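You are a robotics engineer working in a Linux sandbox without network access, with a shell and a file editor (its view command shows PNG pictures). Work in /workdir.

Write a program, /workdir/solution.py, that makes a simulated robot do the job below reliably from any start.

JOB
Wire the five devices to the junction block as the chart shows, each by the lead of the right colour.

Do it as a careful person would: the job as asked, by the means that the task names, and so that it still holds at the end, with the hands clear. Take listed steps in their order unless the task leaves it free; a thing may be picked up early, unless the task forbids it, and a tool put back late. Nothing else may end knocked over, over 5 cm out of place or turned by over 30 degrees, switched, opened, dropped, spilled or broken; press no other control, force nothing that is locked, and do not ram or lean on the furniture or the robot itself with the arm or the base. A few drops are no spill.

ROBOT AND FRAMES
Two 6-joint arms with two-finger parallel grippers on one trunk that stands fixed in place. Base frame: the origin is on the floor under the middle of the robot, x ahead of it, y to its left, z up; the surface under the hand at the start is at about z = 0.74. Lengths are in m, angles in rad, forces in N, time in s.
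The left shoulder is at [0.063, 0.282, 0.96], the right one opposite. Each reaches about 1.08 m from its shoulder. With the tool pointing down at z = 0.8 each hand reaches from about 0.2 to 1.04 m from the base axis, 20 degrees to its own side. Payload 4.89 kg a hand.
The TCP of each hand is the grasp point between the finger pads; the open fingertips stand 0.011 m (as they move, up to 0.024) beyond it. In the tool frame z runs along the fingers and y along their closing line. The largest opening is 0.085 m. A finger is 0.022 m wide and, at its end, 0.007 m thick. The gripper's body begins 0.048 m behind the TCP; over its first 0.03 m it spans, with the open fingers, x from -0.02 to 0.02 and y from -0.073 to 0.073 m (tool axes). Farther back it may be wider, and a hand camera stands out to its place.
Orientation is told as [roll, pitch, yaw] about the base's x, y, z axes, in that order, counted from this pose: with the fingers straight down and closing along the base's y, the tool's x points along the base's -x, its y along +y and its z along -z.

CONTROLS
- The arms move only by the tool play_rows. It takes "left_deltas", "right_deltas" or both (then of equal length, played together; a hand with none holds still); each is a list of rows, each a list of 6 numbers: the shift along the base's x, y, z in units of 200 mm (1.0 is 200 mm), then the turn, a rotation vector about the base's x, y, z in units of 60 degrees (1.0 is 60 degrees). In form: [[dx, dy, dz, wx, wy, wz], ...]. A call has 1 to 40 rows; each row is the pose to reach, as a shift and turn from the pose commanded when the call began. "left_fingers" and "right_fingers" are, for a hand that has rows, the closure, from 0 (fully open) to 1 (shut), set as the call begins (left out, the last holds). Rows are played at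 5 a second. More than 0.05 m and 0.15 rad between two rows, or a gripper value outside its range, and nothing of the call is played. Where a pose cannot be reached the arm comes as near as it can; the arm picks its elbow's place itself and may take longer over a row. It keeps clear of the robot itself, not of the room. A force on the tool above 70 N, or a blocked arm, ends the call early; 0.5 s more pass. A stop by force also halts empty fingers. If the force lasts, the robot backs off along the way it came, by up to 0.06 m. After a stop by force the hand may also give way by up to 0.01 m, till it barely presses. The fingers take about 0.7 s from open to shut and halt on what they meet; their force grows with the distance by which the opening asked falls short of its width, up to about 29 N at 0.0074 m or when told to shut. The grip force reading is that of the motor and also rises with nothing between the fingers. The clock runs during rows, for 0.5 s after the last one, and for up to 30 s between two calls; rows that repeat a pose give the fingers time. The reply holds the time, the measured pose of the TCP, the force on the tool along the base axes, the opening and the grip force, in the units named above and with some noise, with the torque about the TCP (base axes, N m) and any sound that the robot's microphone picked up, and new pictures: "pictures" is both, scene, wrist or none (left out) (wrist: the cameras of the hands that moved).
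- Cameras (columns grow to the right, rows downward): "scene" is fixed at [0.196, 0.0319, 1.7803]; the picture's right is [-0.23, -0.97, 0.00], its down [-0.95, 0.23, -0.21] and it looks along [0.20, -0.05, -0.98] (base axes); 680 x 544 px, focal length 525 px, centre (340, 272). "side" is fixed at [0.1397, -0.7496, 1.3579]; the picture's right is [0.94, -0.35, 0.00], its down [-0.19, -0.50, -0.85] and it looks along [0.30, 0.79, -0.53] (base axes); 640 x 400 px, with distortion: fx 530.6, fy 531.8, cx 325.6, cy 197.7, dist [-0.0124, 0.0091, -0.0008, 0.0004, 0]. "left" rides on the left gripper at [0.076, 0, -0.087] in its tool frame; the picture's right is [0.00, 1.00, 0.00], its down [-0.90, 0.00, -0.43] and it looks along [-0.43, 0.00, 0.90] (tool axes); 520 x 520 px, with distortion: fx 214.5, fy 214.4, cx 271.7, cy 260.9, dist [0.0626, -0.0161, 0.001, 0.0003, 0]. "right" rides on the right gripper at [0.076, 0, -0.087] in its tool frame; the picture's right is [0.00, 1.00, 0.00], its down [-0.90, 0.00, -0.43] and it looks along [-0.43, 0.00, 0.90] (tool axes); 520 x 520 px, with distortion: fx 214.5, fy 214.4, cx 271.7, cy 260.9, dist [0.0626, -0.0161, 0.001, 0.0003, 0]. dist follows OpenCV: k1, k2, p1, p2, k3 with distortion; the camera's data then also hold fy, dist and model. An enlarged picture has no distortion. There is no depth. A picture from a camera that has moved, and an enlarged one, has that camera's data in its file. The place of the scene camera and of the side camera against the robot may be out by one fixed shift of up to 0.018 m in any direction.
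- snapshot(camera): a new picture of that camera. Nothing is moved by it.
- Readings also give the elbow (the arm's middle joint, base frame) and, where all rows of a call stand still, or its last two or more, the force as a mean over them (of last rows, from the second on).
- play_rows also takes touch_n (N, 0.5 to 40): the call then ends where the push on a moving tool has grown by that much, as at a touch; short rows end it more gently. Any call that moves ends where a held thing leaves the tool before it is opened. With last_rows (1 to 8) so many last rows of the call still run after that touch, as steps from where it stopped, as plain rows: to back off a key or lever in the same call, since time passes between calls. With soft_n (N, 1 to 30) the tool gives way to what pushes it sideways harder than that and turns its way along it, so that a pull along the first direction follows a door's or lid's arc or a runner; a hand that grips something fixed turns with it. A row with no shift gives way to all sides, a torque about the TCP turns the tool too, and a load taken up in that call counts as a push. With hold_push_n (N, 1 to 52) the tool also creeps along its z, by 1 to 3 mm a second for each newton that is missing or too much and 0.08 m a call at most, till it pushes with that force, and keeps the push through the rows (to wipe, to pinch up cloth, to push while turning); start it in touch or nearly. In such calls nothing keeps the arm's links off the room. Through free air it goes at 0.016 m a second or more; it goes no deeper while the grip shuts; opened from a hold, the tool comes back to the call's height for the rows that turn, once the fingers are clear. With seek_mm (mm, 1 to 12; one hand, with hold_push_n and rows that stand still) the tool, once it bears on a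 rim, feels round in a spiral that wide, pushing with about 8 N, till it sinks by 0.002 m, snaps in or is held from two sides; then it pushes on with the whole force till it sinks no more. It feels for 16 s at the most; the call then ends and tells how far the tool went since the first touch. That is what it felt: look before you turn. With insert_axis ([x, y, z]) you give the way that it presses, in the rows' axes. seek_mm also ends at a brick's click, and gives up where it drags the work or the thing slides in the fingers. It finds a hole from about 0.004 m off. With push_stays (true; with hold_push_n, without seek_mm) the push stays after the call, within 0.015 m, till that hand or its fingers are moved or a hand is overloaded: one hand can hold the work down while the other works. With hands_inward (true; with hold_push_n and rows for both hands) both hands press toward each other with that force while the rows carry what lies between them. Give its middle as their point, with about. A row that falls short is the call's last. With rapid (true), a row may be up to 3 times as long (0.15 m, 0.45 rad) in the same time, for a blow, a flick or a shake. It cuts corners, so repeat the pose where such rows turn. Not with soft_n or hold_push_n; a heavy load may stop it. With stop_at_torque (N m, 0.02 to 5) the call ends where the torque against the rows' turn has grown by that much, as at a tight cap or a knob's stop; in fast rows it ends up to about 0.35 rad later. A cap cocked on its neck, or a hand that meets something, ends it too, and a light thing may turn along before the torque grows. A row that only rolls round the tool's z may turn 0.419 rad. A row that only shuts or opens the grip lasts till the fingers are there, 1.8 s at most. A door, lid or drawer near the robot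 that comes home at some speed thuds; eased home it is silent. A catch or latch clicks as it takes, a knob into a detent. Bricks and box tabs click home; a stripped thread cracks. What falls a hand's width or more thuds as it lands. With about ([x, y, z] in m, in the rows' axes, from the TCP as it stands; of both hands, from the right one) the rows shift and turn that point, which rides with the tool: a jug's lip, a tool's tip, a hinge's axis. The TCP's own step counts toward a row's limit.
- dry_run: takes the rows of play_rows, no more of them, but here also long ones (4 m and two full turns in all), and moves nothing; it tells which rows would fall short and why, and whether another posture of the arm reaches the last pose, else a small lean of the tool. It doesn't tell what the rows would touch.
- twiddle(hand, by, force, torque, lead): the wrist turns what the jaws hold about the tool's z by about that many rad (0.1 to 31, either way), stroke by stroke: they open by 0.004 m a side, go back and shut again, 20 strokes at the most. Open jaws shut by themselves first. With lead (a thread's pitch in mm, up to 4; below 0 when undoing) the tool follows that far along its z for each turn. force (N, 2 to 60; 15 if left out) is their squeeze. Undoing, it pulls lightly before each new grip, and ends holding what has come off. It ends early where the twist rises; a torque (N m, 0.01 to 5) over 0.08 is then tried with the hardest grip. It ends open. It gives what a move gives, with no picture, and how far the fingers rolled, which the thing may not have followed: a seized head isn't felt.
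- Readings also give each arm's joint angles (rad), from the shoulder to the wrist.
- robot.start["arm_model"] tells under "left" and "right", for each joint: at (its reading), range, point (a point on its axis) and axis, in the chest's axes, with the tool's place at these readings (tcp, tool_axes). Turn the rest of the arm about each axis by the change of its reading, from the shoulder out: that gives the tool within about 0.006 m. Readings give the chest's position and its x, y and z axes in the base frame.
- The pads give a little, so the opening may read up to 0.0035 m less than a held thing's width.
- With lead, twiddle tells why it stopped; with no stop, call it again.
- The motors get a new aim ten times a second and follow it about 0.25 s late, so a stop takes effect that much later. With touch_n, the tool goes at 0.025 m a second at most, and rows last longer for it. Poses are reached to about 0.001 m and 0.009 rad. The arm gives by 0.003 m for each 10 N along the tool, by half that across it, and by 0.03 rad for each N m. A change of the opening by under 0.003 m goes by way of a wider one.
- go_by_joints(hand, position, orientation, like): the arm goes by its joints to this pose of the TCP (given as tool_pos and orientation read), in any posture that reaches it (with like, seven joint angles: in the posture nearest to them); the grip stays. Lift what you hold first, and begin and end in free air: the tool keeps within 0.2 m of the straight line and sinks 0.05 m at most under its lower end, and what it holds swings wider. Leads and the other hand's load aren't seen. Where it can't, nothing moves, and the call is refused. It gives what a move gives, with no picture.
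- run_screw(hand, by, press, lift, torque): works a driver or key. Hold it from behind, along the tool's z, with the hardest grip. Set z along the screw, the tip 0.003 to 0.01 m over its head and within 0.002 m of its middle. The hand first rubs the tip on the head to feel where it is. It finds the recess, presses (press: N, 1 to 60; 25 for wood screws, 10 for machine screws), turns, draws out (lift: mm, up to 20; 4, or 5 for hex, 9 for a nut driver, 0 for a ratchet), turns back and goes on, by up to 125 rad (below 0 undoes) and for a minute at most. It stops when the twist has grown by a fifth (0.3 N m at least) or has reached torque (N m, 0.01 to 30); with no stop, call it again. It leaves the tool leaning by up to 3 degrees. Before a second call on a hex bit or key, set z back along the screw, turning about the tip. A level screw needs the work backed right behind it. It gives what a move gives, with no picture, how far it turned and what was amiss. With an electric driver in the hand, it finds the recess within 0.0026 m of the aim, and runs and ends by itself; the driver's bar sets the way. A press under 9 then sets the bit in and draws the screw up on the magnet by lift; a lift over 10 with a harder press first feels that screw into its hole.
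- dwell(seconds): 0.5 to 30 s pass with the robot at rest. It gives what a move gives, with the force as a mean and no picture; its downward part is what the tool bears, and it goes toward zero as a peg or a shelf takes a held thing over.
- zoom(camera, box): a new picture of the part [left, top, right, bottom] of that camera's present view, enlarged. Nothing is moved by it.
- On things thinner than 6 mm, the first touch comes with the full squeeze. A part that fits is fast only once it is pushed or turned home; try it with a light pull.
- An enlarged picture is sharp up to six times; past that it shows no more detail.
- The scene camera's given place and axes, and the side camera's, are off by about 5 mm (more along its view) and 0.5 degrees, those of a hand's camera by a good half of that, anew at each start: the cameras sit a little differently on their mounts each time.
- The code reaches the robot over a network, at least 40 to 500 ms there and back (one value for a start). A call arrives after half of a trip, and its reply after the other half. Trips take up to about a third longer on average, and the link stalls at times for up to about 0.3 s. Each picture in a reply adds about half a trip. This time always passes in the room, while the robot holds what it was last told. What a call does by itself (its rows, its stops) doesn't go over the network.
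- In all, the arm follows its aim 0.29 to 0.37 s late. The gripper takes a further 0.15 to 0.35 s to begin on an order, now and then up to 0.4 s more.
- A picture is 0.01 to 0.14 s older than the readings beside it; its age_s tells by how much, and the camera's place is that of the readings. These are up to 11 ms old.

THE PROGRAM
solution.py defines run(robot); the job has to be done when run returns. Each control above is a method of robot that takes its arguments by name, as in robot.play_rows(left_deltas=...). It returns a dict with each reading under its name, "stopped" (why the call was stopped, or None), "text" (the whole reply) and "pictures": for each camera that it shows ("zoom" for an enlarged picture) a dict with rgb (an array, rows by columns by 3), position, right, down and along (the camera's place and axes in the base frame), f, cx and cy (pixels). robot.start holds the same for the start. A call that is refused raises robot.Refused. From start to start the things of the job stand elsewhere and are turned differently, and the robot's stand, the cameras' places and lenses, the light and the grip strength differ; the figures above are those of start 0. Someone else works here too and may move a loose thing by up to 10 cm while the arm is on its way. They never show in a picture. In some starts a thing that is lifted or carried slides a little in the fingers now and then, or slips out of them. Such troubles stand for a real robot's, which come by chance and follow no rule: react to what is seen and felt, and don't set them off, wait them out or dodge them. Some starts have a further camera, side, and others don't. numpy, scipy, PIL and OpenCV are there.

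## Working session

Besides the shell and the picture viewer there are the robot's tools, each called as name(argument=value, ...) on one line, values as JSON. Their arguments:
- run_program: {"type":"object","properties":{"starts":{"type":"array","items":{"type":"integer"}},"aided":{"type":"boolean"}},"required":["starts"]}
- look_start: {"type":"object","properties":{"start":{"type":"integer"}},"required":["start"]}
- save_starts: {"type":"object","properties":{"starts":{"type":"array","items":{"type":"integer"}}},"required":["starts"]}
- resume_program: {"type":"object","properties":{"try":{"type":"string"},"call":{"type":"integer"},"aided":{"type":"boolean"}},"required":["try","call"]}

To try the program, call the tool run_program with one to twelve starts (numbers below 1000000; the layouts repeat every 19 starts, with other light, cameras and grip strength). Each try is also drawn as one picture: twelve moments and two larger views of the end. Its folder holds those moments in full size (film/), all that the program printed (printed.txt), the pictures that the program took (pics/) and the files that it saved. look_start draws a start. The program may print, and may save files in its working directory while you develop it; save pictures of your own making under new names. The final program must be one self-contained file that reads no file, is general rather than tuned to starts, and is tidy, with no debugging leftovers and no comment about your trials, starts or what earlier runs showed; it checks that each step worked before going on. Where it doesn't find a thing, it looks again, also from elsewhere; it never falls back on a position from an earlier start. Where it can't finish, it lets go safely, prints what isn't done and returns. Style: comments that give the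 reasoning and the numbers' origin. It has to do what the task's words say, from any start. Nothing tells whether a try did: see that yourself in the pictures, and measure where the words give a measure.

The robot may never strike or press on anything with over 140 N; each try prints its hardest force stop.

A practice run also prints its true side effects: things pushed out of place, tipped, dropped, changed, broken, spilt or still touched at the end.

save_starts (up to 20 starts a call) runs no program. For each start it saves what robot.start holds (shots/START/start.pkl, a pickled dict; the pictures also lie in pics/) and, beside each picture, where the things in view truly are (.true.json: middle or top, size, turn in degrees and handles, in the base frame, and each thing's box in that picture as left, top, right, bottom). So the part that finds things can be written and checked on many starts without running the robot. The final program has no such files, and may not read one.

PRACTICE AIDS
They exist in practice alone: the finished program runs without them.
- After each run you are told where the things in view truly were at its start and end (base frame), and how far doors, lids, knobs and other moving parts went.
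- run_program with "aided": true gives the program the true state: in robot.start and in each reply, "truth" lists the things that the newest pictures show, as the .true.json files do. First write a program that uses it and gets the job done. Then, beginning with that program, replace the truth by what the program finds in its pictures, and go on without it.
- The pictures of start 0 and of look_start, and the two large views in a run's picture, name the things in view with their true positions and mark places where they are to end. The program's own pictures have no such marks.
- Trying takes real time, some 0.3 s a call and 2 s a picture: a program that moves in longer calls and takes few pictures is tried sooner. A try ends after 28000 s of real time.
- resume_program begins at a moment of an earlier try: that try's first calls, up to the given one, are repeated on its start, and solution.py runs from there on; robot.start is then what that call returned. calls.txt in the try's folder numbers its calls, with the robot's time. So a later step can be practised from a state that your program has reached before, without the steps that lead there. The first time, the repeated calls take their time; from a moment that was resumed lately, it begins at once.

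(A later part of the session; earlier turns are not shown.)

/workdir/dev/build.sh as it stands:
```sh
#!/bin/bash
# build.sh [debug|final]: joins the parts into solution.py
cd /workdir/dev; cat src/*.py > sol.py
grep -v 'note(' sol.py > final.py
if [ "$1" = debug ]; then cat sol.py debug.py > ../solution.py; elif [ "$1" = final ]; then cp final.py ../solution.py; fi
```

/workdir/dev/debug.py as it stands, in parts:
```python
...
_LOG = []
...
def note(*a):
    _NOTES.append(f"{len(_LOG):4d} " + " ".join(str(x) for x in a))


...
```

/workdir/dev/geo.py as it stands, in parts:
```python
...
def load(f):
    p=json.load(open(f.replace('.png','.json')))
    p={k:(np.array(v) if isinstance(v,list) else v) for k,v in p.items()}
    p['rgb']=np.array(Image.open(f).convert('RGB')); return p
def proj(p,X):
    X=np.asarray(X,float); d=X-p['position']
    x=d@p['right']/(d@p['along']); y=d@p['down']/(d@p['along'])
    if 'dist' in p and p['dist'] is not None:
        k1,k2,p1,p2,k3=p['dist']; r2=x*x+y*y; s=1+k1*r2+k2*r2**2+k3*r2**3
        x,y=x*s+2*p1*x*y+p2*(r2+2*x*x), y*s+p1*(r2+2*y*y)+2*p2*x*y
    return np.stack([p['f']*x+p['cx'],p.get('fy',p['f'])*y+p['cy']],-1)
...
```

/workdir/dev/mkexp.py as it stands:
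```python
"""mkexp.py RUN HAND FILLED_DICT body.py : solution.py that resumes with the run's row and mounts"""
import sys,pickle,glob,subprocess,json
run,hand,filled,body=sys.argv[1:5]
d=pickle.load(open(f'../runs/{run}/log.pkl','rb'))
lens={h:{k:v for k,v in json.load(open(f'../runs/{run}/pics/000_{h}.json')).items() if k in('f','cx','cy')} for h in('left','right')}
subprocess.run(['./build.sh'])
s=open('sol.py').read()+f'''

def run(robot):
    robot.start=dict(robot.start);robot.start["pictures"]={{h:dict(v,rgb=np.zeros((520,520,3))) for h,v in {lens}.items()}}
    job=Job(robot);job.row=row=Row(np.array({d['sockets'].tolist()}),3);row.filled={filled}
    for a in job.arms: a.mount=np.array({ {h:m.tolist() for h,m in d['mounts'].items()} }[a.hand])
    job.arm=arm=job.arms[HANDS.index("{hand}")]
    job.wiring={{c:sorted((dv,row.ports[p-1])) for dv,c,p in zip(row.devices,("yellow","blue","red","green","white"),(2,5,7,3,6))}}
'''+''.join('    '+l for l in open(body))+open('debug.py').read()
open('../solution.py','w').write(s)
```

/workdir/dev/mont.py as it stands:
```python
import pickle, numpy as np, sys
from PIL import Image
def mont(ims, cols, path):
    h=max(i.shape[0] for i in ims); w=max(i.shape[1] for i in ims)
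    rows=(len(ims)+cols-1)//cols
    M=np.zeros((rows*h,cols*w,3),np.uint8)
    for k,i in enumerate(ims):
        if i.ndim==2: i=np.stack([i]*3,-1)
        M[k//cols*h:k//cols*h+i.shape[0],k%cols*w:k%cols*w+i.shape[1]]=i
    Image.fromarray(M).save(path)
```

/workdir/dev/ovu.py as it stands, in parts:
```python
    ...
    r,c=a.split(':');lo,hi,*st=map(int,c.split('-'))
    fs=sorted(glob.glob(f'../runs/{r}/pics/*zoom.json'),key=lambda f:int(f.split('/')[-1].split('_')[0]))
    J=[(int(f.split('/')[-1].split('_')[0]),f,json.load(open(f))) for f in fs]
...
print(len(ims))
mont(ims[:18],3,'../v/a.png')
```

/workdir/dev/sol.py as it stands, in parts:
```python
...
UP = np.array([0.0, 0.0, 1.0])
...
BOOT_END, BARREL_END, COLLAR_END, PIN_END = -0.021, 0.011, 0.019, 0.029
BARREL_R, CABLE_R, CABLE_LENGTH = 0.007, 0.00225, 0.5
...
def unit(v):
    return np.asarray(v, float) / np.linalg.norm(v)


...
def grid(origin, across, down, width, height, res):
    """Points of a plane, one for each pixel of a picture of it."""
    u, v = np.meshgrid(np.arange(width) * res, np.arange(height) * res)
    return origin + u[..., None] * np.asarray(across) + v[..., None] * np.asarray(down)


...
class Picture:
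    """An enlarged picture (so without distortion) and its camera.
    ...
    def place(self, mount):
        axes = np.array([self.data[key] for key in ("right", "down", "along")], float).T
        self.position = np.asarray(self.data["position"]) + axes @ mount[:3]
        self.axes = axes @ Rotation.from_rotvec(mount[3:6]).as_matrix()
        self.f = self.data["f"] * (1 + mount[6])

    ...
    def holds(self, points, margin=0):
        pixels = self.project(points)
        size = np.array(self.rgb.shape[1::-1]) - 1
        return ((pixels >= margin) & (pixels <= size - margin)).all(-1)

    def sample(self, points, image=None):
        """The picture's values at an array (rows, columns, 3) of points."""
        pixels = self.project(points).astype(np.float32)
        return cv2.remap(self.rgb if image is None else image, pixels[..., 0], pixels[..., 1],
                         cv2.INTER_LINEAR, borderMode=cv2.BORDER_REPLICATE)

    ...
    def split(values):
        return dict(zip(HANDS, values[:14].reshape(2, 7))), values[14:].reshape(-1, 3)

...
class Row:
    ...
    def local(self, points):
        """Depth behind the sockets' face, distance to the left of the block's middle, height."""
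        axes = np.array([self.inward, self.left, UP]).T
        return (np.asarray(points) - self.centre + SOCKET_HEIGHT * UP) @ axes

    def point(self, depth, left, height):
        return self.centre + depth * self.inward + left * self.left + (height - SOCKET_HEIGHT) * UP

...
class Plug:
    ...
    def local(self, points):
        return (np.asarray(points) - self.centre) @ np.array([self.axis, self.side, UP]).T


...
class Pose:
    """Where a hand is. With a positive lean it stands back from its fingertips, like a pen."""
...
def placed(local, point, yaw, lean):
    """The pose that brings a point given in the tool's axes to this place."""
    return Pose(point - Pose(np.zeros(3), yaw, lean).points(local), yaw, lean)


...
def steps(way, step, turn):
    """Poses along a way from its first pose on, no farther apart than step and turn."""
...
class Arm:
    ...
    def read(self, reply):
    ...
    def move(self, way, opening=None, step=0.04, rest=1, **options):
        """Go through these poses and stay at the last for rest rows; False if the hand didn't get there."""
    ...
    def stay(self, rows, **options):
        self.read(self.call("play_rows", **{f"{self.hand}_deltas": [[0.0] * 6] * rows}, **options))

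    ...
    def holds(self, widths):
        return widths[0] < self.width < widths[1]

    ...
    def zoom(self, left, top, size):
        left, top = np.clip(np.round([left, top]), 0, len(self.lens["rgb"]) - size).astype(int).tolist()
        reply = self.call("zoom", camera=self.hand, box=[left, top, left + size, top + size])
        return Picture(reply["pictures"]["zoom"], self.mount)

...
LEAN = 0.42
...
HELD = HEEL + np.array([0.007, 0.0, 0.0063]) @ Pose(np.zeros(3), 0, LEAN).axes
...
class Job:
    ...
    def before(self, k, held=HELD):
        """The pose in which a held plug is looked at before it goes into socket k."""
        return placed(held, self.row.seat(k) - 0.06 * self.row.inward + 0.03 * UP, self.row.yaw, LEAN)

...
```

View /workdir/v/a.png

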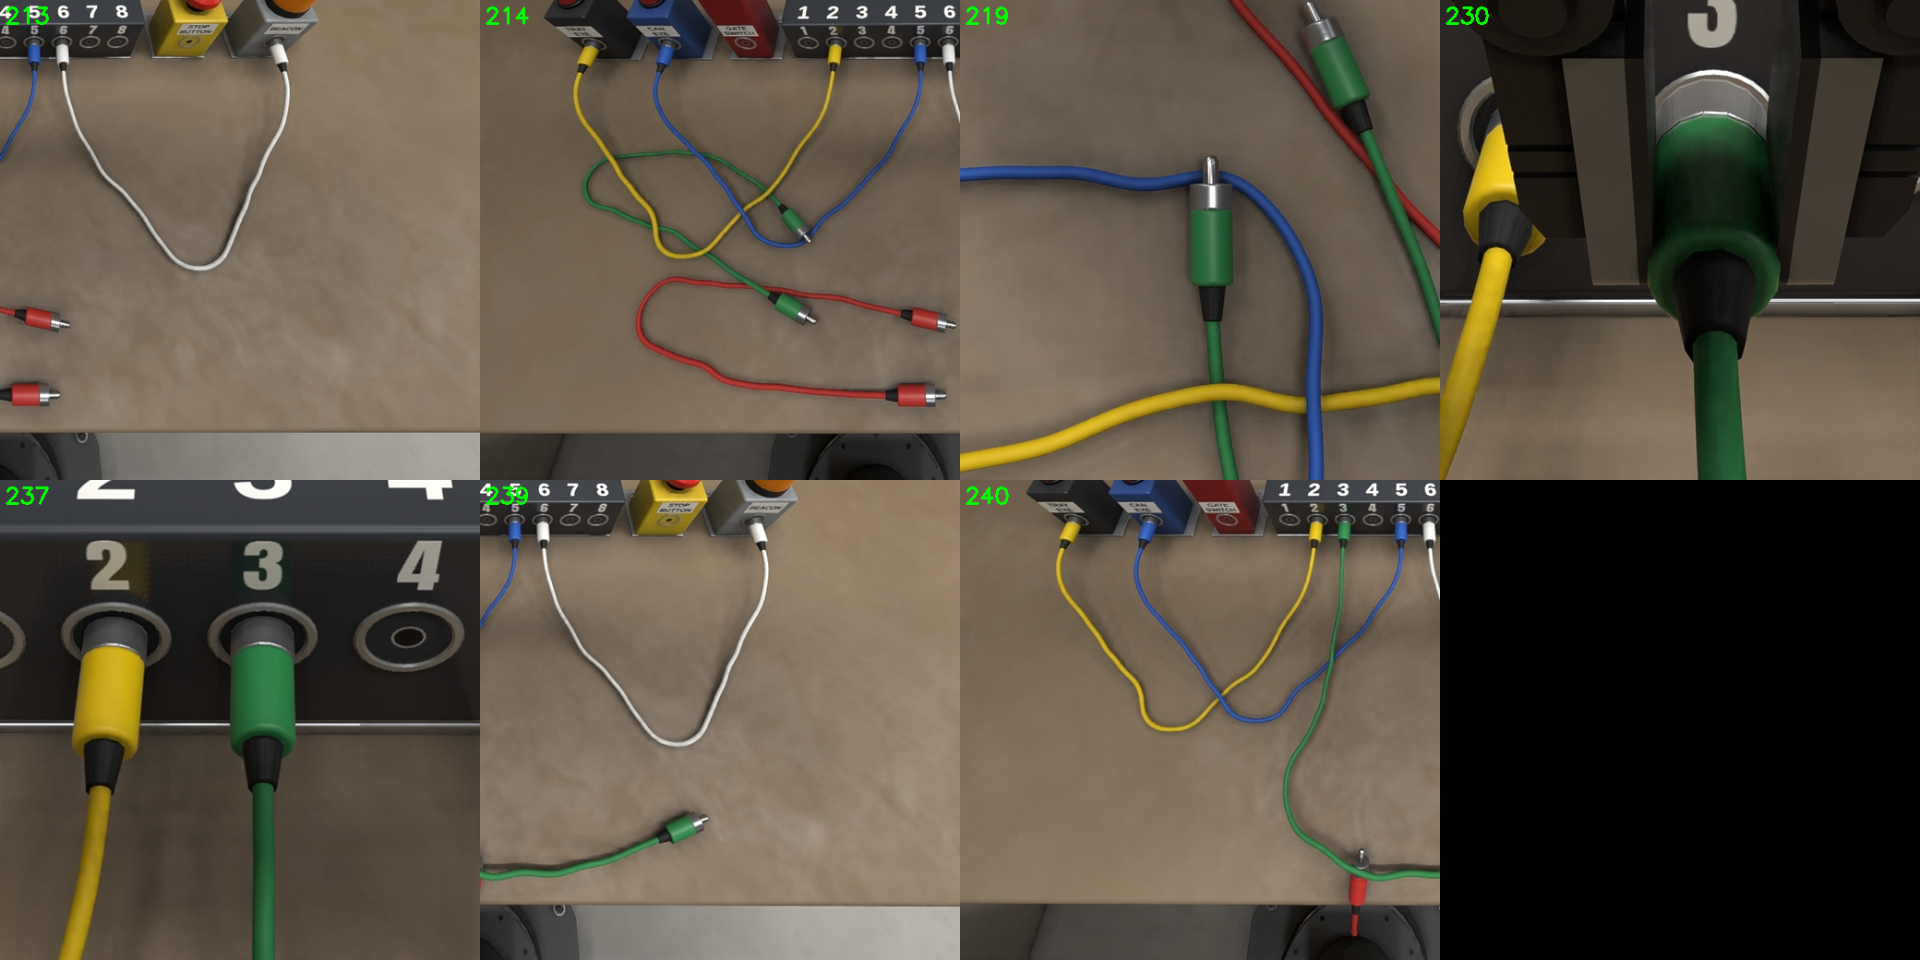

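```bash
cd /workdir/dev; cat > t_dis.py <<'E'
"""how the lift and the laying move other loose leads"""
import pickle,sys,glob,numpy as np
np.set_printoptions(precision=3,suppress=True,linewidth=220)
C=("yellow","blue","red","green","white")
def st(e,c):
    ps=[t['centre'] for t in e['truth'] if t['name']==c+' plug']
    ld=[t for t in e['truth'] if t['name']==c+' lead']
    if len(ps)<2 or not ld: return None
    return np.array(ps),np.array(ld[0]['corners']),np.array(ld[0]['centre'])
for d in sorted(sum([glob.glob(f'../runs/{a}') for a in sys.argv[1:]],[])):
    D=pickle.load(open(d+'/log.pkl','rb'))
    edge=[float(l.split()[-1]) for l in open(d+'/notes.txt') if ' edge ' in l][0]+D['sockets'][3:11,0].mean()
    L=[e for e in D['log'] if e[1]=='play_rows'];cnt=0
    for i,(n,name,kw,e) in enumerate(L):
        h='left' if 'left_deltas' in kw else 'right'
        if e[h+'_tool_pos'][2]>1.28 and i+4<len(L) and L[i+1][3][h+'_tool_pos'][2]<1.2 and e[h+'_grip_width']<0.02:
            j=i
            while L[j][3][h+'_tool_pos'][2]>0.81: j-=1
            c=max([t for t in e['truth'] if t['name'].endswith('plug')],key=lambda t:t['centre'][2])['name'][:-5]
            out=[]
            for o in C:
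                S=[st(L[q][3],o) for q in (j,i,i+3)]
                if o==c or any(s is None for s in S) or S[0][0][:,2].max()>0.775: continue
                mv=[max(np.linalg.norm(a[2]-b[2]),min(np.linalg.norm(a[0]-b[0],axis=1).max(),np.linalg.norm(a[0]-b[0][::-1],axis=1).max())) for a,b in zip(S,S[1:])]
                m=[min(s[0][:,0].min(),s[1][:,0].min())-edge for s in S]
                if max(mv)>0.015: out.append(f"{o}: lift {mv[0]*100:.0f} lay {mv[1]*100:.0f} margin {m[0]*100:.0f}>{m[1]*100:.0f}>{m[2]*100:.0f}")
            if out: print(d[-2:],n,c.ljust(6),' | '.join(out))
            cnt+=1
            if cnt>8: break
E
python3 t_dis.py '019_*' '020_*' '022_*'
```

```text
57 435 red    green: lift 3 lay 0 margin 7>9>9
57 729 white  blue: lift 4 lay 0 margin 2>-0>-0 | green: lift 5 lay 1 margin 5>5>5
59 82 red    green: lift 6 lay 0 margin 6>6>6
59 145 white  green: lift 3 lay 0 margin 6>6>6
68 456 red    yellow: lift 5 lay 0 margin 6>6>6
68 545 red    blue: lift 0 lay 2 margin 5>5>3 | green: lift 3 lay 0 margin 7>7>7
77 76 yellow green: lift 2 lay 0 margin 13>13>13 | white: lift 2 lay 0 margin 10>9>9
77 130 white  blue: lift 5 lay 0 margin 9>7>7
78 38 red    green: lift 0 lay 3 margin 3>3>3
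79 41 yellow white: lift 3 lay 0 margin 21>21>21
79 181 green  blue: lift 0 lay 3 margin 9>9>12 | red: lift 7 lay 0 margin 7>8>8
81 54 white  blue: lift 12 lay 0 margin 11>9>9 | green: lift 3 lay 0 margin 12>12>12
81 95 green  blue: lift 2 lay 0 margin 13>13>13
83 83 white  blue: lift 2 lay 0 margin 16>15>15
83 125 blue   red: lift 2 lay 0 margin 4>4>4
84 95 yellow green: lift 17 lay 1 margin 12>12>13
85 126 white  blue: lift 2 lay 0 margin 13>14>14
85 167 green  blue: lift 0 lay 2 margin 14>14>14
86 39 white  blue: lift 47 lay 0 margin 7>-6>-6 | red: lift 4 lay 0 margin 4>4>4 | green: lift 10 lay 0 margin 11>10>10
86 61 blue   green: lift 2 lay 0 margin 10>11>11
87 42 yellow green: lift 0 lay 3 margin 4>4>4
87 181 green  blue: lift 0 lay 3 margin 7>7>6
88 39 green  red: lift 37 lay 2 margin 3>5>6
95 188 green  red: lift 1 lay 3 margin 3>3>7
```

```bash
cd /workdir/dev; cat > first.py <<'E'
"""first overviews of runs"""
from geo import *
import sol,sys
ims=[]
for d in sorted(sum([glob.glob(f'../runs/{a}') for a in sys.argv[1:]],[])):
    fs=sorted(glob.glob(d+'/pics/*zoom.json'),key=lambda f:int(f.split('/')[-1].split('_')[0]))
    J=[(int(f.split('/')[-1].split('_')[0]),f,json.load(open(f))) for f in fs[:30]]
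    pairs=[(a,b) for a,b in zip(J,J[1:]) if np.allclose(a[2]['position'],b[2]['position'],atol=5e-4) and abs(a[2]['f']-b[2]['f'])<9 and abs(a[2]['position'][2]-1.16)<0.03]
    pair=pairs[0]
    m=np.array([pair[0][2]['position'][0]+0.055,pair[0][2]['position'][1],0.74])
    pts=sol.grid(m+[0.23,0.53,0.004],(0,-1,0),(-1,0,0),640,280,0.0016)
    im=np.zeros((280,640,3),np.uint8)
    for z in pair:
        p=sol.Picture(load(z[1].replace('.json','.png')));h=p.holds(pts,1);im[h]=np.clip(p.sample(pts)[h]*1.3,0,255)
    cv2.putText(im,f"{d[-3:]}",(4,270),0,0.55,(0,255,0),1);ims.append(im)
mont(ims,3,'../v/a.png')
E
python3 first.py '021_*'
```

```text
(no output)
```

View /workdir/v/a.png

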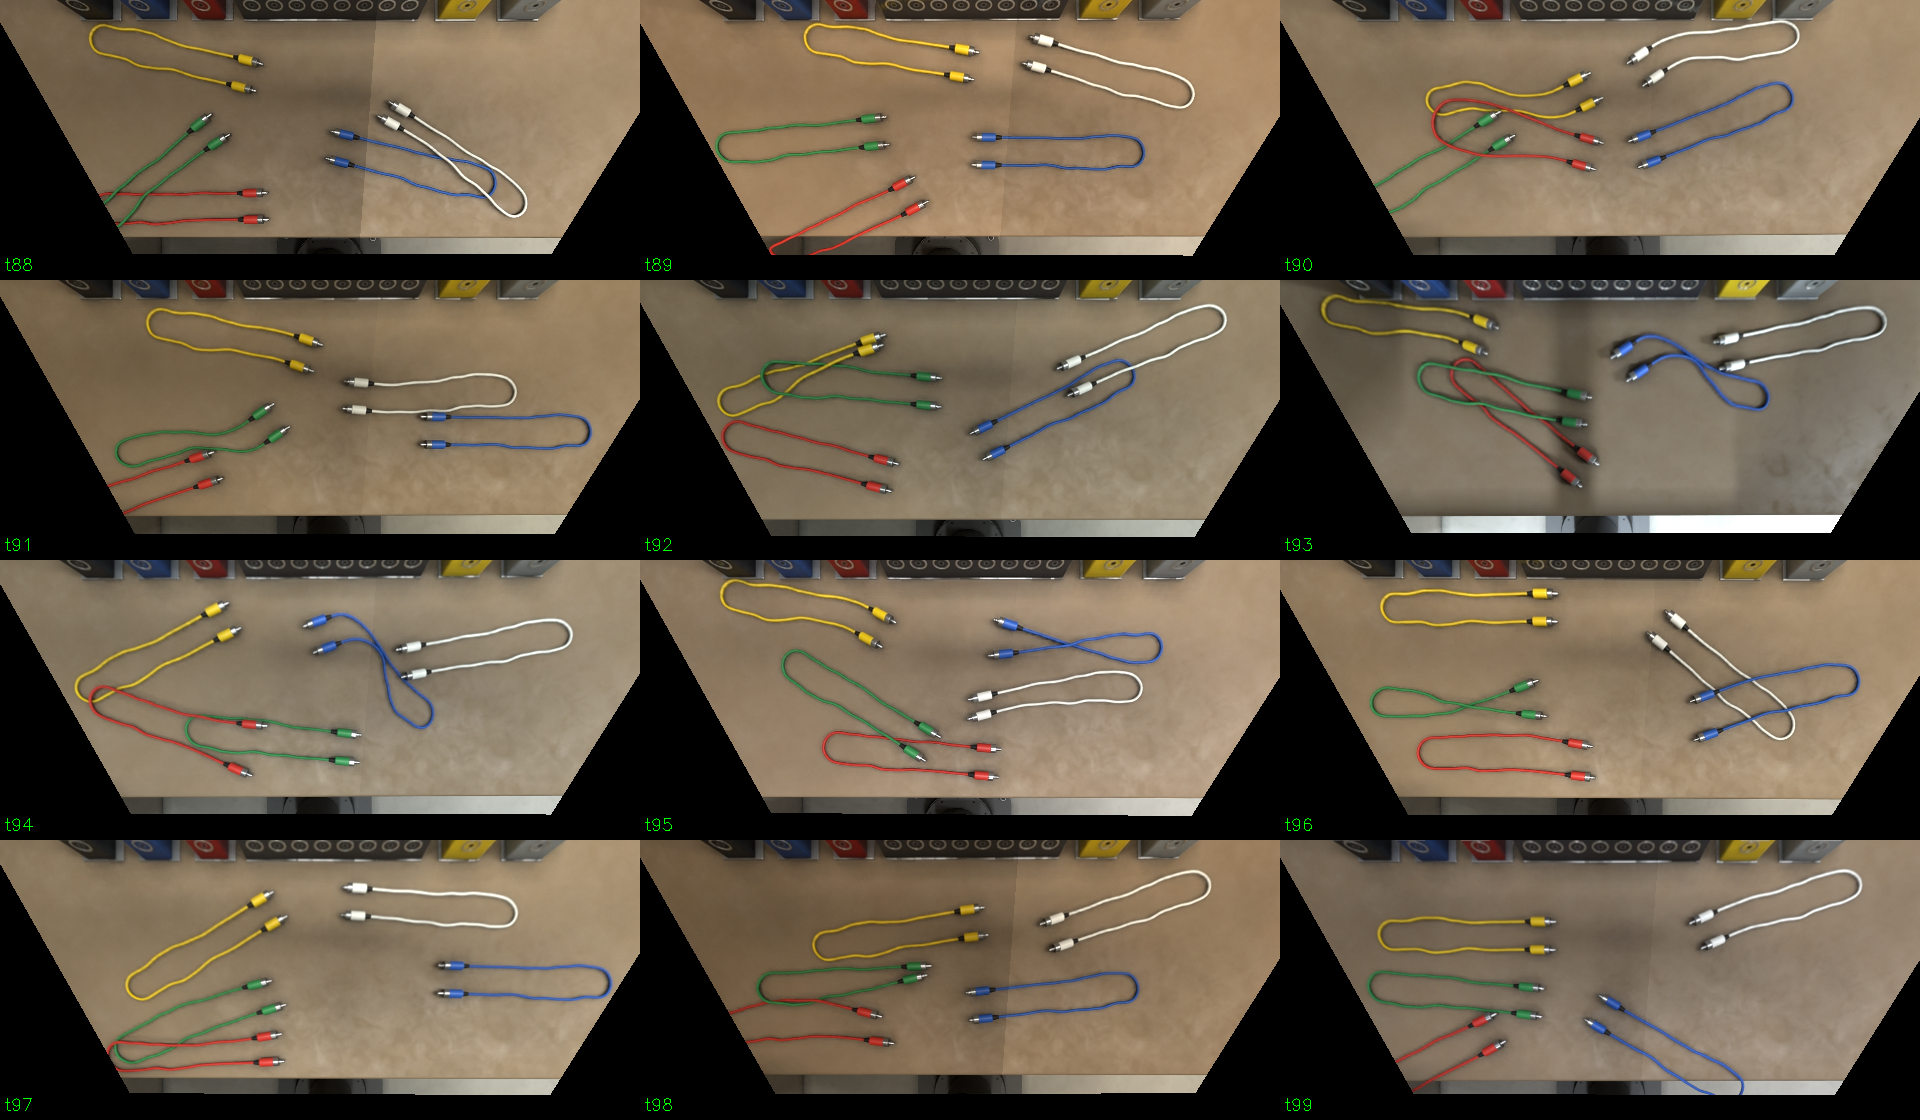

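```bash
cd /workdir/dev; cat > e1.py <<'E'
import os
note(os.getcwd())
row.edge=-0.347
def tru(tag):
    e=_LOG[-1][3]
    ps=[(t['centre'],t['tilt']) for t in e['truth'] if t['name']=='yellow plug']
    note(tag,arm.pose.position,ps,[t['corners'] for t in e['truth'] if t['name']=='yellow lead'])
k=4
anchor = row.point(BOOT_END - COLLAR_END, row.local(row.sockets[k])[1], CABLE_R)
def poses(aside,depth,side=1,lateral=True,run=0.12):
    spot=row.point(depth,row.local(anchor)[1]+side*aside,CABLE_R)
    half = (spot - anchor) / 2
    bend = anchor + half + side * np.cross(UP, unit(half)) * np.sqrt(max(CABLE_LENGTH ** 2 / 4 - half @ half, 0))
    u=unit(spot-bend);v=side*row.left if lateral else u
    note('spot',spot,'bend',bend)
    return [placed(HELD, point + 0.07 * row.inward + height * UP, row.yaw, LEAN) for point, height in ((spot+run*v, 0.58),(spot+run*v, 0.535), (spot-0.04*u, 0.485), (spot-0.1*u, 0.44),(bend, 0.25))]+[job.before(k)]
def lay(tag,way):
    arm.move([way[0]],step=0.01,rest=8);tru(tag+' top')
    arm.move(way[1:3],step=0.012,rest=0);tru(tag+' drag')
    arm.move(way[3:4],step=0.012,rest=0);tru(tag+' flat')
    arm.move(way[4:],step=0.015,rest=2);tru(tag+' laid')
    arm.stay(10);tru(tag+' later')
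    arm.move([Pose(row.point(-0.13,row.local(arm.pose.position)[1]+0.1,0.58),row.yaw,LEAN)],step=0.015)
lay('lat',poses(0.283,-0.167))
lay('u',poses(0.283,-0.167,lateral=False))
lay('narrow',poses(0.18,-0.12))
lay('far',poses(0.29,-0.23))
lay('lat',poses(0.283,-0.167))
E
python3 mkexp.py 022_start88 left '{5:"green",11:"green"}' e1.py; python3 - <<'E'
import pickle
for r in ('020_start76','022_start95','017_start69','022_start88'):
    L=pickle.load(open(f'../runs/{r}/log.pkl','rb'))['log']
    e=[x for x in L if x[1]=='play_rows'][0][3]
    print(r,[t['centre'][:2] for t in e['truth'] if 'plug' in t['name']])
E
```

```text
020_start76 [[0.511, 0.107], [0.549, 0.085], [0.489, -0.105], [0.536, -0.112], [0.297, -0.074], [0.341, -0.078], [0.332, 0.036], [0.369, 0.014], [0.392, -0.071], [0.422, -0.072]]
022_start95 [[0.511, 0.107], [0.549, 0.085], [0.489, -0.105], [0.536, -0.112], [0.297, -0.074], [0.341, -0.078], [0.332, 0.036], [0.369, 0.014], [0.392, -0.071], [0.422, -0.072]]
017_start69 [[0.501, 0.131], [0.543, 0.12], [0.383, -0.024], [0.426, -0.032], [0.291, 0.112], [0.333, 0.113], [0.414, 0.17], [0.444, 0.197], [0.445, -0.104], [0.467, -0.122]]
022_start88 [[0.501, 0.131], [0.543, 0.12], [0.383, -0.024], [0.426, -0.032], [0.291, 0.112], [0.333, 0.113], [0.414, 0.17], [0.444, 0.197], [0.445, -0.104], [0.467, -0.122]]
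```

resume_program(try="022_start88", call=81, aided=true)

```text
start 88: the program ran to its end; ended at 408 s after 33 calls; force stops 0; side effects: ey yellow lead a is still touched; picture: runs/024_start88/film.png
truly, at the start (base frame, m): yellow lead middle [0.558, 0.266, 0.743]; yellow plug middle [0.501, 0.131, 0.747], turned 113.0 degrees; yellow plug middle [0.543, 0.12, 0.747], turned 27.0 degrees; blue lead middle [0.37, -0.167, 0.743]; blue plug middle [0.383, -0.024, 0.747], turned 8.0 degrees; blue plug middle [0.426, -0.032, 0.747], turned 83.0 degrees; red lead middle [0.309, 0.257, 0.744]; red plug middle [0.291, 0.112, 0.747], turned 5.0 degrees; red plug middle [0.333, 0.113, 0.747], turned 5.0 degrees; green lead middle [0.338, 0.295, 0.745]; green plug middle [0.414, 0.17, 0.747], turned 37.0 degrees; green plug middle [0.444, 0.197, 0.747], turned 43.0 degrees; white lead middle [0.375, -0.232, 0.745]; white plug middle [0.445, -0.104, 0.747], turned 152.0 degrees; white plug middle [0.467, -0.122, 0.747], turned 142.0 degrees; wiring chart middle [0.828, 0.097, 0.873], turned -91.0 degrees
truly, at the end (base frame, m): yellow lead middle [0.421, 0.187, 1.086]; yellow plug middle [0.491, 0.173, 1.302], turned -4.0 degrees; yellow plug middle [0.423, 0.221, 0.823], turned 166.0 degrees; blue lead middle [0.382, -0.17, 0.743]; blue plug middle [0.424, -0.035, 0.747], turned -6.0 degrees; blue plug middle [0.439, -0.036, 0.747], turned 14.0 degrees; red lead middle [0.503, -0.161, 0.751]; red plug middle [0.402, -0.059, 0.752], turned 23.0 degrees; red plug middle [0.393, -0.073, 0.748], turned 43.0 degrees; green lead middle [0.465, -0.081, 0.76]; green plug middle [0.595, -0.21, 0.78], turned -87.0 degrees; green plug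 middle [0.595, 0.039, 0.78], turned 88.0 degrees; white lead middle [0.387, -0.234, 0.745]; white plug middle [0.479, -0.127, 0.747], turned 127.0 degrees; white plug middle [0.506, -0.146, 0.747], turned 132.0 degrees
```

```bash
cd /workdir/dev; cp final_v6.py ../solution.py; cut -c1-230 ../runs/024_start88/notes.txt
```

```text
   0 /workdir/runs/024_start88
   0 spot [0.4424 0.356  0.7424] bend [0.3269 0.1342 0.7424]
   1 lat top [0.5059 0.4766 1.3424] [([0.517, 0.476, 1.321], 91), ([0.437, 0.513, 0.833], 9)] [[[0.429, 0.51, 0.898], [0.436, 0.462, 1.099], [0.494, 0.476, 1.321], [0.494, 0.476, 1.321]]]
   2 lat drag [0.4878 0.3199 1.2469] [([0.499, 0.32, 1.226], 91), ([0.426, 0.407, 0.762], 27)] [[[0.406, 0.388, 0.821], [0.408, 0.299, 1.019], [0.476, 0.32, 1.226], [0.418, 0.4, 0.783]]]
   3 lat flat [0.4591 0.2661 1.2018] [([0.47, 0.266, 1.181], 91), ([0.419, 0.399, 0.755], 56)] [[[0.385, 0.361, 0.795], [0.378, 0.242, 0.975], [0.448, 0.266, 1.18], [0.406, 0.386, 0.768]]]
   4 lat laid [0.523  0.0733 0.83  ] [([0.534, 0.073, 0.809], 91), ([0.251, 0.035, 0.508], 35)] [[[0.255, 0.116, 0.732], [0.253, 0.048, 0.527], [0.511, 0.073, 0.808], [0.511, 0.073, 0.808]]]
   5 lat later [0.523  0.0733 0.8301] [([0.534, 0.073, 0.809], 91), ([0.228, 0.066, 0.501], 28)] [[[0.232, 0.076, 0.521], [0.511, 0.073, 0.808], [0.511, 0.073, 0.808], [0.247, 0.113, 0.68]]]
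   6 spot [0.4424 0.356  0.7424] bend [0.3269 0.1342 0.7424]
   8 u top [0.5609 0.462  1.343 ] [([0.572, 0.462, 1.323], 92), ([0.521, 0.457, 0.832], 13)] [[[0.506, 0.456, 1.209], [0.505, 0.43, 1.094], [0.549, 0.462, 1.322], [0.549, 0.462, 1.322]]]
   9 u drag [0.4876 0.321  1.2479] [([0.499, 0.321, 1.228], 92), ([0.474, 0.387, 0.761], 35)] [[[0.441, 0.374, 0.821], [0.419, 0.298, 1.013], [0.476, 0.321, 1.227], [0.461, 0.383, 0.779]]]
  10 u flat [0.4603 0.2673 1.2023] [([0.471, 0.267, 1.182], 92), ([0.467, 0.379, 0.754], 59)] [[[0.389, 0.24, 0.975], [0.449, 0.267, 1.182], [0.45, 0.37, 0.766], [0.45, 0.37, 0.766]]]
  11 u laid [0.5243 0.0724 0.8297] [([0.536, 0.072, 0.81], 92), ([0.478, 0.37, 0.747], 90)] [[[0.308, 0.193, 0.742], [0.321, 0.142, 0.743], [0.513, 0.072, 0.809], [0.463, 0.352, 0.747]]]
  12 u later [0.5243 0.0724 0.8298] [([0.535, 0.072, 0.81], 92), ([0.478, 0.37, 0.747], 90)] [[[0.308, 0.193, 0.742], [0.321, 0.142, 0.743], [0.513, 0.072, 0.809], [0.463, 0.352, 0.747]]]
  13 spot [0.4894 0.2529 0.7424] bend [0.3193 0.0697 0.7424]
  14 narrow top [0.553  0.3736 1.3428] [([0.564, 0.374, 1.323], 88), ([0.491, 0.365, 0.836], 10)] [[[0.482, 0.368, 0.9], [0.488, 0.341, 1.099], [0.542, 0.374, 1.324], [0.542, 0.374, 1.324]]]
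  15 narrow drag [0.5271 0.2242 1.247 ] [([0.538, 0.224, 1.228], 88), ([0.488, 0.301, 0.762], 29)] [[[0.464, 0.285, 0.82], [0.456, 0.204, 1.022], [0.516, 0.224, 1.229], [0.478, 0.296, 0.782]]]
  16 narrow flat [0.4846 0.1795 1.2031] [([0.496, 0.179, 1.184], 88), ([0.469, 0.285, 0.754], 59)] [[[0.429, 0.254, 0.794], [0.41, 0.148, 0.976], [0.473, 0.179, 1.185], [0.453, 0.274, 0.766]]]
  17 narrow laid [0.5229 0.0729 0.829 ] [([0.534, 0.073, 0.81], 88), ([0.474, 0.277, 0.747], 91)] [[[0.285, 0.122, 0.742], [0.301, 0.079, 0.743], [0.512, 0.073, 0.811], [0.455, 0.265, 0.747]]]
  18 narrow later [0.5229 0.0729 0.8291] [([0.534, 0.073, 0.81], 88), ([0.475, 0.278, 0.747], 90)] [[[0.286, 0.123, 0.742], [0.302, 0.079, 0.743], [0.511, 0.073, 0.811], [0.456, 0.266, 0.747]]]
  19 spot [0.3794 0.363  0.7424] bend [0.3236 0.1193 0.7424]
  21 far top [0.4426 0.4834 1.3423] [([0.454, 0.483, 1.323], 88), ([0.389, 0.513, 0.836], 11)] [[[0.379, 0.512, 0.901], [0.379, 0.467, 1.102], [0.431, 0.484, 1.324], [0.385, 0.513, 0.859]]]
  22 far drag [0.4337 0.3238 1.2484] [([0.445, 0.324, 1.229], 88), ([0.373, 0.393, 0.763], 26)] [[[0.353, 0.376, 0.828], [0.357, 0.299, 1.019], [0.422, 0.324, 1.23], [0.365, 0.388, 0.783]]]
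  23 far flat [0.4196 0.2657 1.2025] [([0.431, 0.266, 1.183], 88), ([0.367, 0.385, 0.756], 54)] [[[0.334, 0.349, 0.799], [0.334, 0.236, 0.977], [0.408, 0.266, 1.184], [0.353, 0.372, 0.769]]]
  24 far laid [0.5238 0.074  0.8307] [([0.535, 0.074, 0.812], 86), ([0.373, 0.372, 0.747], 90)] [[[0.282, 0.15, 0.742], [0.31, 0.102, 0.745], [0.512, 0.074, 0.813], [0.363, 0.352, 0.747]]]
  25 far later [0.5237 0.074  0.8308] [([0.535, 0.074, 0.812], 86), ([0.373, 0.372, 0.747], 90)] [[[0.282, 0.15, 0.742], [0.31, 0.102, 0.745], [0.512, 0.074, 0.813], [0.363, 0.352, 0.747]]]
  26 spot [0.4424 0.356  0.7424] bend [0.3269 0.1342 0.7424]
  28 lat top [0.506  0.4761 1.3433] [([0.518, 0.476, 1.325], 80), ([0.441, 0.514, 0.846], 9)] [[[0.432, 0.511, 0.91], [0.437, 0.463, 1.111], [0.495, 0.476, 1.329], [0.495, 0.476, 1.329]]]
  29 lat drag [0.4878 0.3212 1.2467] [([0.5, 0.321, 1.229], 80), ([0.432, 0.35, 0.763], 23)] [[[0.411, 0.344, 0.83], [0.411, 0.285, 1.022], [0.477, 0.321, 1.233], [0.423, 0.349, 0.784]]]
  30 lat flat [0.4594 0.2673 1.2031] [([0.471, 0.267, 1.185], 80), ([0.423, 0.344, 0.756], 53)] [[[0.377, 0.306, 0.84], [0.369, 0.226, 0.984], [0.449, 0.267, 1.189], [0.407, 0.336, 0.77]]]
  31 lat laid [0.524  0.0735 0.8294] [([0.536, 0.073, 0.811], 80), ([0.423, 0.35, 0.747], 90)] [[[0.287, 0.154, 0.742], [0.306, 0.106, 0.746], [0.513, 0.073, 0.815], [0.406, 0.335, 0.747]]]
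  32 lat later [0.524  0.0735 0.8296] [([0.536, 0.073, 0.811], 80), ([0.423, 0.351, 0.747], 90)] [[[0.287, 0.154, 0.742], [0.306, 0.106, 0.746], [0.513, 0.073, 0.815], [0.406, 0.335, 0.747]]]
```

```bash
cd /workdir/dev; python3 - <<'E'
s=open('e1.py').read()
s=s[:s.index('def lay(')]+'''def lay(tag,way):
    arm.move([way[0]],step=0.01,rest=8);tru(tag+' top')
    arm.move(way[1:3],step=0.012,rest=0);tru(tag+' drag')
    arm.move(way[3:4],step=0.012,rest=0);tru(tag+' flat')
    for p in steps(way[3:],0.045,0.13):
        arm.move([p],step=0.015,rest=0);tru(tag)
        robot.snapshot(camera='scene');robot.snapshot(camera='side')
    arm.stay(10);tru(tag+' later')
    arm.move([Pose(row.point(-0.13,row.local(arm.pose.position)[1]+0.1,0.58),row.yaw,LEAN)],step=0.015)
lay('lat',poses(0.283,-0.167))
lay('lat',poses(0.283,-0.167))
'''
open('e2.py','w').write(s)
E
python3 mkexp.py 022_start88 left '{5:"green",11:"green"}' e2.py
```

```text
(no output)
```

resume_program(try="022_start88", call=81, aided=true)

```text
start 88: the program ran to its end; ended at 337 s after 83 calls; force stops 0; side effects: ey yellow lead a is still touched; picture: runs/025_start88/film.png
truly, at the start (base frame, m): yellow lead middle [0.558, 0.266, 0.743]; yellow plug middle [0.501, 0.131, 0.747], turned 113.0 degrees; yellow plug middle [0.543, 0.12, 0.747], turned 27.0 degrees; blue lead middle [0.37, -0.167, 0.743]; blue plug middle [0.383, -0.024, 0.747], turned 8.0 degrees; blue plug middle [0.426, -0.032, 0.747], turned 83.0 degrees; red lead middle [0.309, 0.257, 0.744]; red plug middle [0.291, 0.112, 0.747], turned 5.0 degrees; red plug middle [0.333, 0.113, 0.747], turned 5.0 degrees; green lead middle [0.338, 0.295, 0.745]; green plug middle [0.414, 0.17, 0.747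], turned 37.0 degrees; green plug middle [0.444, 0.197, 0.747], turned 43.0 degrees; white lead middle [0.375, -0.232, 0.745]; white plug middle [0.445, -0.104, 0.747], turned 152.0 degrees; white plug middle [0.467, -0.122, 0.747], turned 142.0 degrees; wiring chart middle [0.828, 0.097, 0.873], turned -91.0 degrees
truly, at the end (base frame, m): yellow lead middle [0.415, 0.187, 1.075]; yellow plug middle [0.49, 0.174, 1.299], turned -164.0 degrees; yellow plug middle [0.407, 0.22, 0.811], turned 169.0 degrees; blue lead middle [0.382, -0.17, 0.743]; blue plug middle [0.424, -0.035, 0.747], turned -6.0 degrees; blue plug middle [0.439, -0.036, 0.747], turned 14.0 degrees; red lead middle [0.503, -0.161, 0.751]; red plug middle [0.402, -0.059, 0.752], turned 23.0 degrees; red plug middle [0.393, -0.073, 0.748], turned 43.0 degrees; green lead middle [0.465, -0.081, 0.76]; green plug middle [0.595, -0.21, 0.78], turned -87.0 degrees; green plug middle [0.595, 0.039, 0.78], turned 88.0 degrees; white lead middle [0.387, -0.234, 0.745]; white plug middle [0.479, -0.127, 0.747], turned 127.0 degrees; white plug middle [0.506, -0.146, 0.747], turned 132.0 degrees
```

```bash
cd /workdir/dev; cp final_v6.py ../solution.py; cut -c1-230 ../runs/025_start88/notes.txt; python3 - <<'E'
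from geo import *
ims=[]
for cam,w in (('scene',150),('side',130)):
  fs=sorted(glob.glob(f'../runs/025_start88/pics/*{cam}.png'));print(len(fs))
  fs=[f for f in fs if not f.split('/')[-1].startswith('000')]
  for f in fs[:12]:
    p=load(f)
    q=proj(p,[0.39,0.27,0.82]).astype(int)
    im=np.pad(p['rgb'],((200,200),(200,200),(0,0)))[q[1]+200-w:q[1]+200+w,q[0]+200-w:q[0]+200+w]
    ims.append(cv2.resize(im,(320,320),interpolation=cv2.INTER_CUBIC))
mont(ims,6,'../v/a.png')
E
```

```text
   0 /workdir/runs/025_start88
   0 spot [0.4424 0.356  0.7424] bend [0.3269 0.1342 0.7424]
   1 lat top [0.5056 0.4769 1.3421] [([0.517, 0.477, 1.321], 91), ([0.43, 0.522, 0.835], 9)] [[[0.433, 0.468, 1.082], [0.494, 0.476, 1.321], [0.494, 0.476, 1.321], [0.427, 0.521, 0.857]]]
   2 lat drag [0.4877 0.3202 1.2466] [([0.499, 0.32, 1.226], 91), ([0.414, 0.342, 0.762], 28)] [[[0.391, 0.328, 0.827], [0.409, 0.265, 1.011], [0.476, 0.32, 1.226], [0.404, 0.338, 0.782]]]
   3 lat flat [0.4587 0.2665 1.201 ] [([0.47, 0.267, 1.18], 92), ([0.407, 0.335, 0.754], 59)] [[[0.36, 0.287, 0.831], [0.366, 0.208, 0.969], [0.447, 0.267, 1.18], [0.39, 0.324, 0.766]]]
   4 lat [0.4476 0.2438 1.1711] [([0.459, 0.244, 1.15], 92), ([0.407, 0.334, 0.754], 61)] [[[0.351, 0.227, 0.873], [0.349, 0.174, 0.951], [0.436, 0.244, 1.15], [0.391, 0.322, 0.765]]]
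   7 lat [0.436  0.2224 1.1387] [([0.447, 0.222, 1.118], 92), ([0.403, 0.33, 0.748], 89)] [[[0.34, 0.241, 0.807], [0.34, 0.159, 0.916], [0.425, 0.222, 1.118], [0.385, 0.316, 0.748]]]
  10 lat [0.4242 0.201  1.1069] [([0.435, 0.201, 1.086], 91), ([0.404, 0.331, 0.747], 91)] [[[0.324, 0.139, 0.88], [0.413, 0.201, 1.086], [0.386, 0.318, 0.747], [0.386, 0.318, 0.747]]]
  13 lat [0.4136 0.1787 1.0763] [([0.425, 0.179, 1.056], 92), ([0.404, 0.341, 0.747], 91)] [[[0.349, 0.306, 0.751], [0.303, 0.136, 0.857], [0.402, 0.179, 1.055], [0.383, 0.331, 0.747]]]
  16 lat [0.4018 0.157  1.0436] [([0.413, 0.157, 1.023], 92), ([0.402, 0.355, 0.747], 91)] [[[0.303, 0.123, 0.829], [0.39, 0.157, 1.023], [0.385, 0.341, 0.747], [0.385, 0.341, 0.747]]]
  19 lat [0.3907 0.1344 1.013 ] [([0.402, 0.134, 0.992], 92), ([0.401, 0.36, 0.747], 91)] [[[0.293, 0.12, 0.801], [0.379, 0.134, 0.992], [0.383, 0.346, 0.747], [0.379, 0.343, 0.747]]]
  22 lat [0.413  0.1237 0.9812] [([0.424, 0.124, 0.961], 92), ([0.404, 0.36, 0.747], 91)] [[[0.36, 0.319, 0.747], [0.295, 0.112, 0.777], [0.401, 0.124, 0.96], [0.386, 0.345, 0.747]]]
  25 lat [0.4345 0.1142 0.9515] [([0.446, 0.114, 0.931], 92), ([0.407, 0.363, 0.747], 91)] [[[0.388, 0.342, 0.747], [0.285, 0.108, 0.774], [0.423, 0.114, 0.931], [0.392, 0.346, 0.747]]]
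  28 lat [0.4572 0.1033 0.9206] [([0.468, 0.103, 0.9], 92), ([0.407, 0.373, 0.747], 90)] [[[0.359, 0.329, 0.748], [0.28, 0.126, 0.765], [0.445, 0.103, 0.899], [0.389, 0.359, 0.747]]]
  31 lat [0.4792 0.0943 0.8903] [([0.49, 0.094, 0.87], 92), ([0.405, 0.375, 0.747], 91)] [[[0.356, 0.325, 0.748], [0.286, 0.126, 0.757], [0.468, 0.094, 0.869], [0.387, 0.361, 0.747]]]
  34 lat [0.5018 0.0832 0.8609] [([0.513, 0.083, 0.84], 92), ([0.407, 0.374, 0.747], 91)] [[[0.276, 0.174, 0.742], [0.298, 0.123, 0.75], [0.49, 0.083, 0.84], [0.39, 0.358, 0.747]]]
  37 lat [0.524  0.0737 0.8307] [([0.535, 0.074, 0.81], 92), ([0.409, 0.372, 0.747], 91)] [[[0.286, 0.167, 0.742], [0.312, 0.117, 0.744], [0.512, 0.074, 0.809], [0.393, 0.355, 0.747]]]
  40 lat later [0.5239 0.0736 0.8307] [([0.535, 0.074, 0.81], 92), ([0.409, 0.372, 0.747], 90)] [[[0.286, 0.167, 0.742], [0.312, 0.117, 0.744], [0.512, 0.074, 0.809], [0.393, 0.355, 0.747]]]
  41 spot [0.4424 0.356  0.7424] bend [0.3269 0.1342 0.7424]
  43 lat top [0.5053 0.4766 1.3427] [([0.517, 0.477, 1.322], 92), ([0.437, 0.474, 0.832], 9)] [[[0.429, 0.476, 0.896], [0.439, 0.446, 1.095], [0.494, 0.476, 1.322], [0.494, 0.476, 1.322]]]
  44 lat drag [0.4873 0.3205 1.2482] [([0.499, 0.321, 1.228], 92), ([0.427, 0.381, 0.762], 28)] [[[0.403, 0.369, 0.821], [0.403, 0.289, 1.012], [0.476, 0.321, 1.227], [0.417, 0.377, 0.782]]]
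  45 lat flat [0.4588 0.2665 1.2033] [([0.47, 0.266, 1.183], 92), ([0.417, 0.368, 0.754], 59)] [[[0.379, 0.33, 0.798], [0.38, 0.224, 0.969], [0.447, 0.266, 1.182], [0.402, 0.356, 0.766]]]
  46 lat [0.4479 0.2439 1.1707] [([0.459, 0.244, 1.15], 92), ([0.416, 0.367, 0.754], 61)] [[[0.356, 0.193, 0.942], [0.436, 0.244, 1.15], [0.401, 0.354, 0.765], [0.401, 0.354, 0.765]]]
  49 lat [0.4368 0.2222 1.139 ] [([0.448, 0.222, 1.118], 92), ([0.411, 0.363, 0.748], 88)] [[[0.394, 0.347, 0.748], [0.351, 0.176, 0.913], [0.425, 0.222, 1.118], [0.394, 0.347, 0.748]]]
  52 lat [0.4256 0.2009 1.1074] [([0.437, 0.201, 1.087], 92), ([0.413, 0.36, 0.747], 90)] [[[0.338, 0.152, 0.883], [0.414, 0.201, 1.086], [0.397, 0.343, 0.747], [0.397, 0.343, 0.747]]]
  55 lat [0.4135 0.1784 1.076 ] [([0.425, 0.178, 1.056], 92), ([0.412, 0.363, 0.747], 91)] [[[0.318, 0.144, 0.856], [0.402, 0.178, 1.055], [0.394, 0.349, 0.747], [0.394, 0.349, 0.747]]]
  58 lat [0.4022 0.1573 1.0438] [([0.413, 0.157, 1.023], 92), ([0.414, 0.362, 0.747], 91)] [[[0.306, 0.131, 0.827], [0.391, 0.157, 1.023], [0.396, 0.348, 0.747], [0.396, 0.348, 0.747]]]
  61 lat [0.3901 0.1351 1.0122] [([0.401, 0.135, 0.992], 92), ([0.412, 0.368, 0.747], 91)] [[[0.298, 0.128, 0.797], [0.378, 0.135, 0.991], [0.393, 0.355, 0.747], [0.393, 0.355, 0.747]]]
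  64 lat [0.4115 0.1248 0.9828] [([0.423, 0.125, 0.962], 92), ([0.413, 0.368, 0.747], 91)] [[[0.373, 0.331, 0.747], [0.296, 0.122, 0.776], [0.4, 0.125, 0.961], [0.396, 0.353, 0.747]]]
  67 lat [0.4338 0.114  0.9508] [([0.445, 0.114, 0.93], 92), ([0.417, 0.371, 0.747], 91)] [[[0.402, 0.354, 0.747], [0.286, 0.118, 0.772], [0.422, 0.114, 0.93], [0.402, 0.354, 0.747]]]
  70 lat [0.4561 0.1024 0.9225] [([0.467, 0.102, 0.902], 92), ([0.42, 0.37, 0.747], 91)] [[[0.375, 0.323, 0.748], [0.283, 0.124, 0.762], [0.445, 0.102, 0.901], [0.403, 0.354, 0.747]]]
  73 lat [0.4795 0.0937 0.8897] [([0.491, 0.094, 0.869], 92), ([0.421, 0.369, 0.747], 91)] [[[0.275, 0.173, 0.742], [0.288, 0.125, 0.754], [0.468, 0.094, 0.868], [0.405, 0.353, 0.747]]]
  76 lat [0.5013 0.0833 0.8601] [([0.513, 0.083, 0.84], 92), ([0.423, 0.368, 0.747], 91)] [[[0.278, 0.171, 0.742], [0.299, 0.124, 0.747], [0.49, 0.083, 0.839], [0.407, 0.352, 0.747]]]
  79 lat [0.5233 0.0729 0.8302] [([0.534, 0.073, 0.81], 92), ([0.423, 0.368, 0.747], 91)] [[[0.289, 0.17, 0.742], [0.311, 0.119, 0.743], [0.511, 0.073, 0.809], [0.408, 0.351, 0.747]]]
  82 lat later [0.5233 0.0729 0.8304] [([0.534, 0.073, 0.81], 92), ([0.423, 0.368, 0.747], 90)] [[[0.289, 0.17, 0.742], [0.311, 0.119, 0.743], [0.512, 0.073, 0.809], [0.408, 0.351, 0.747]]]
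24
24
```

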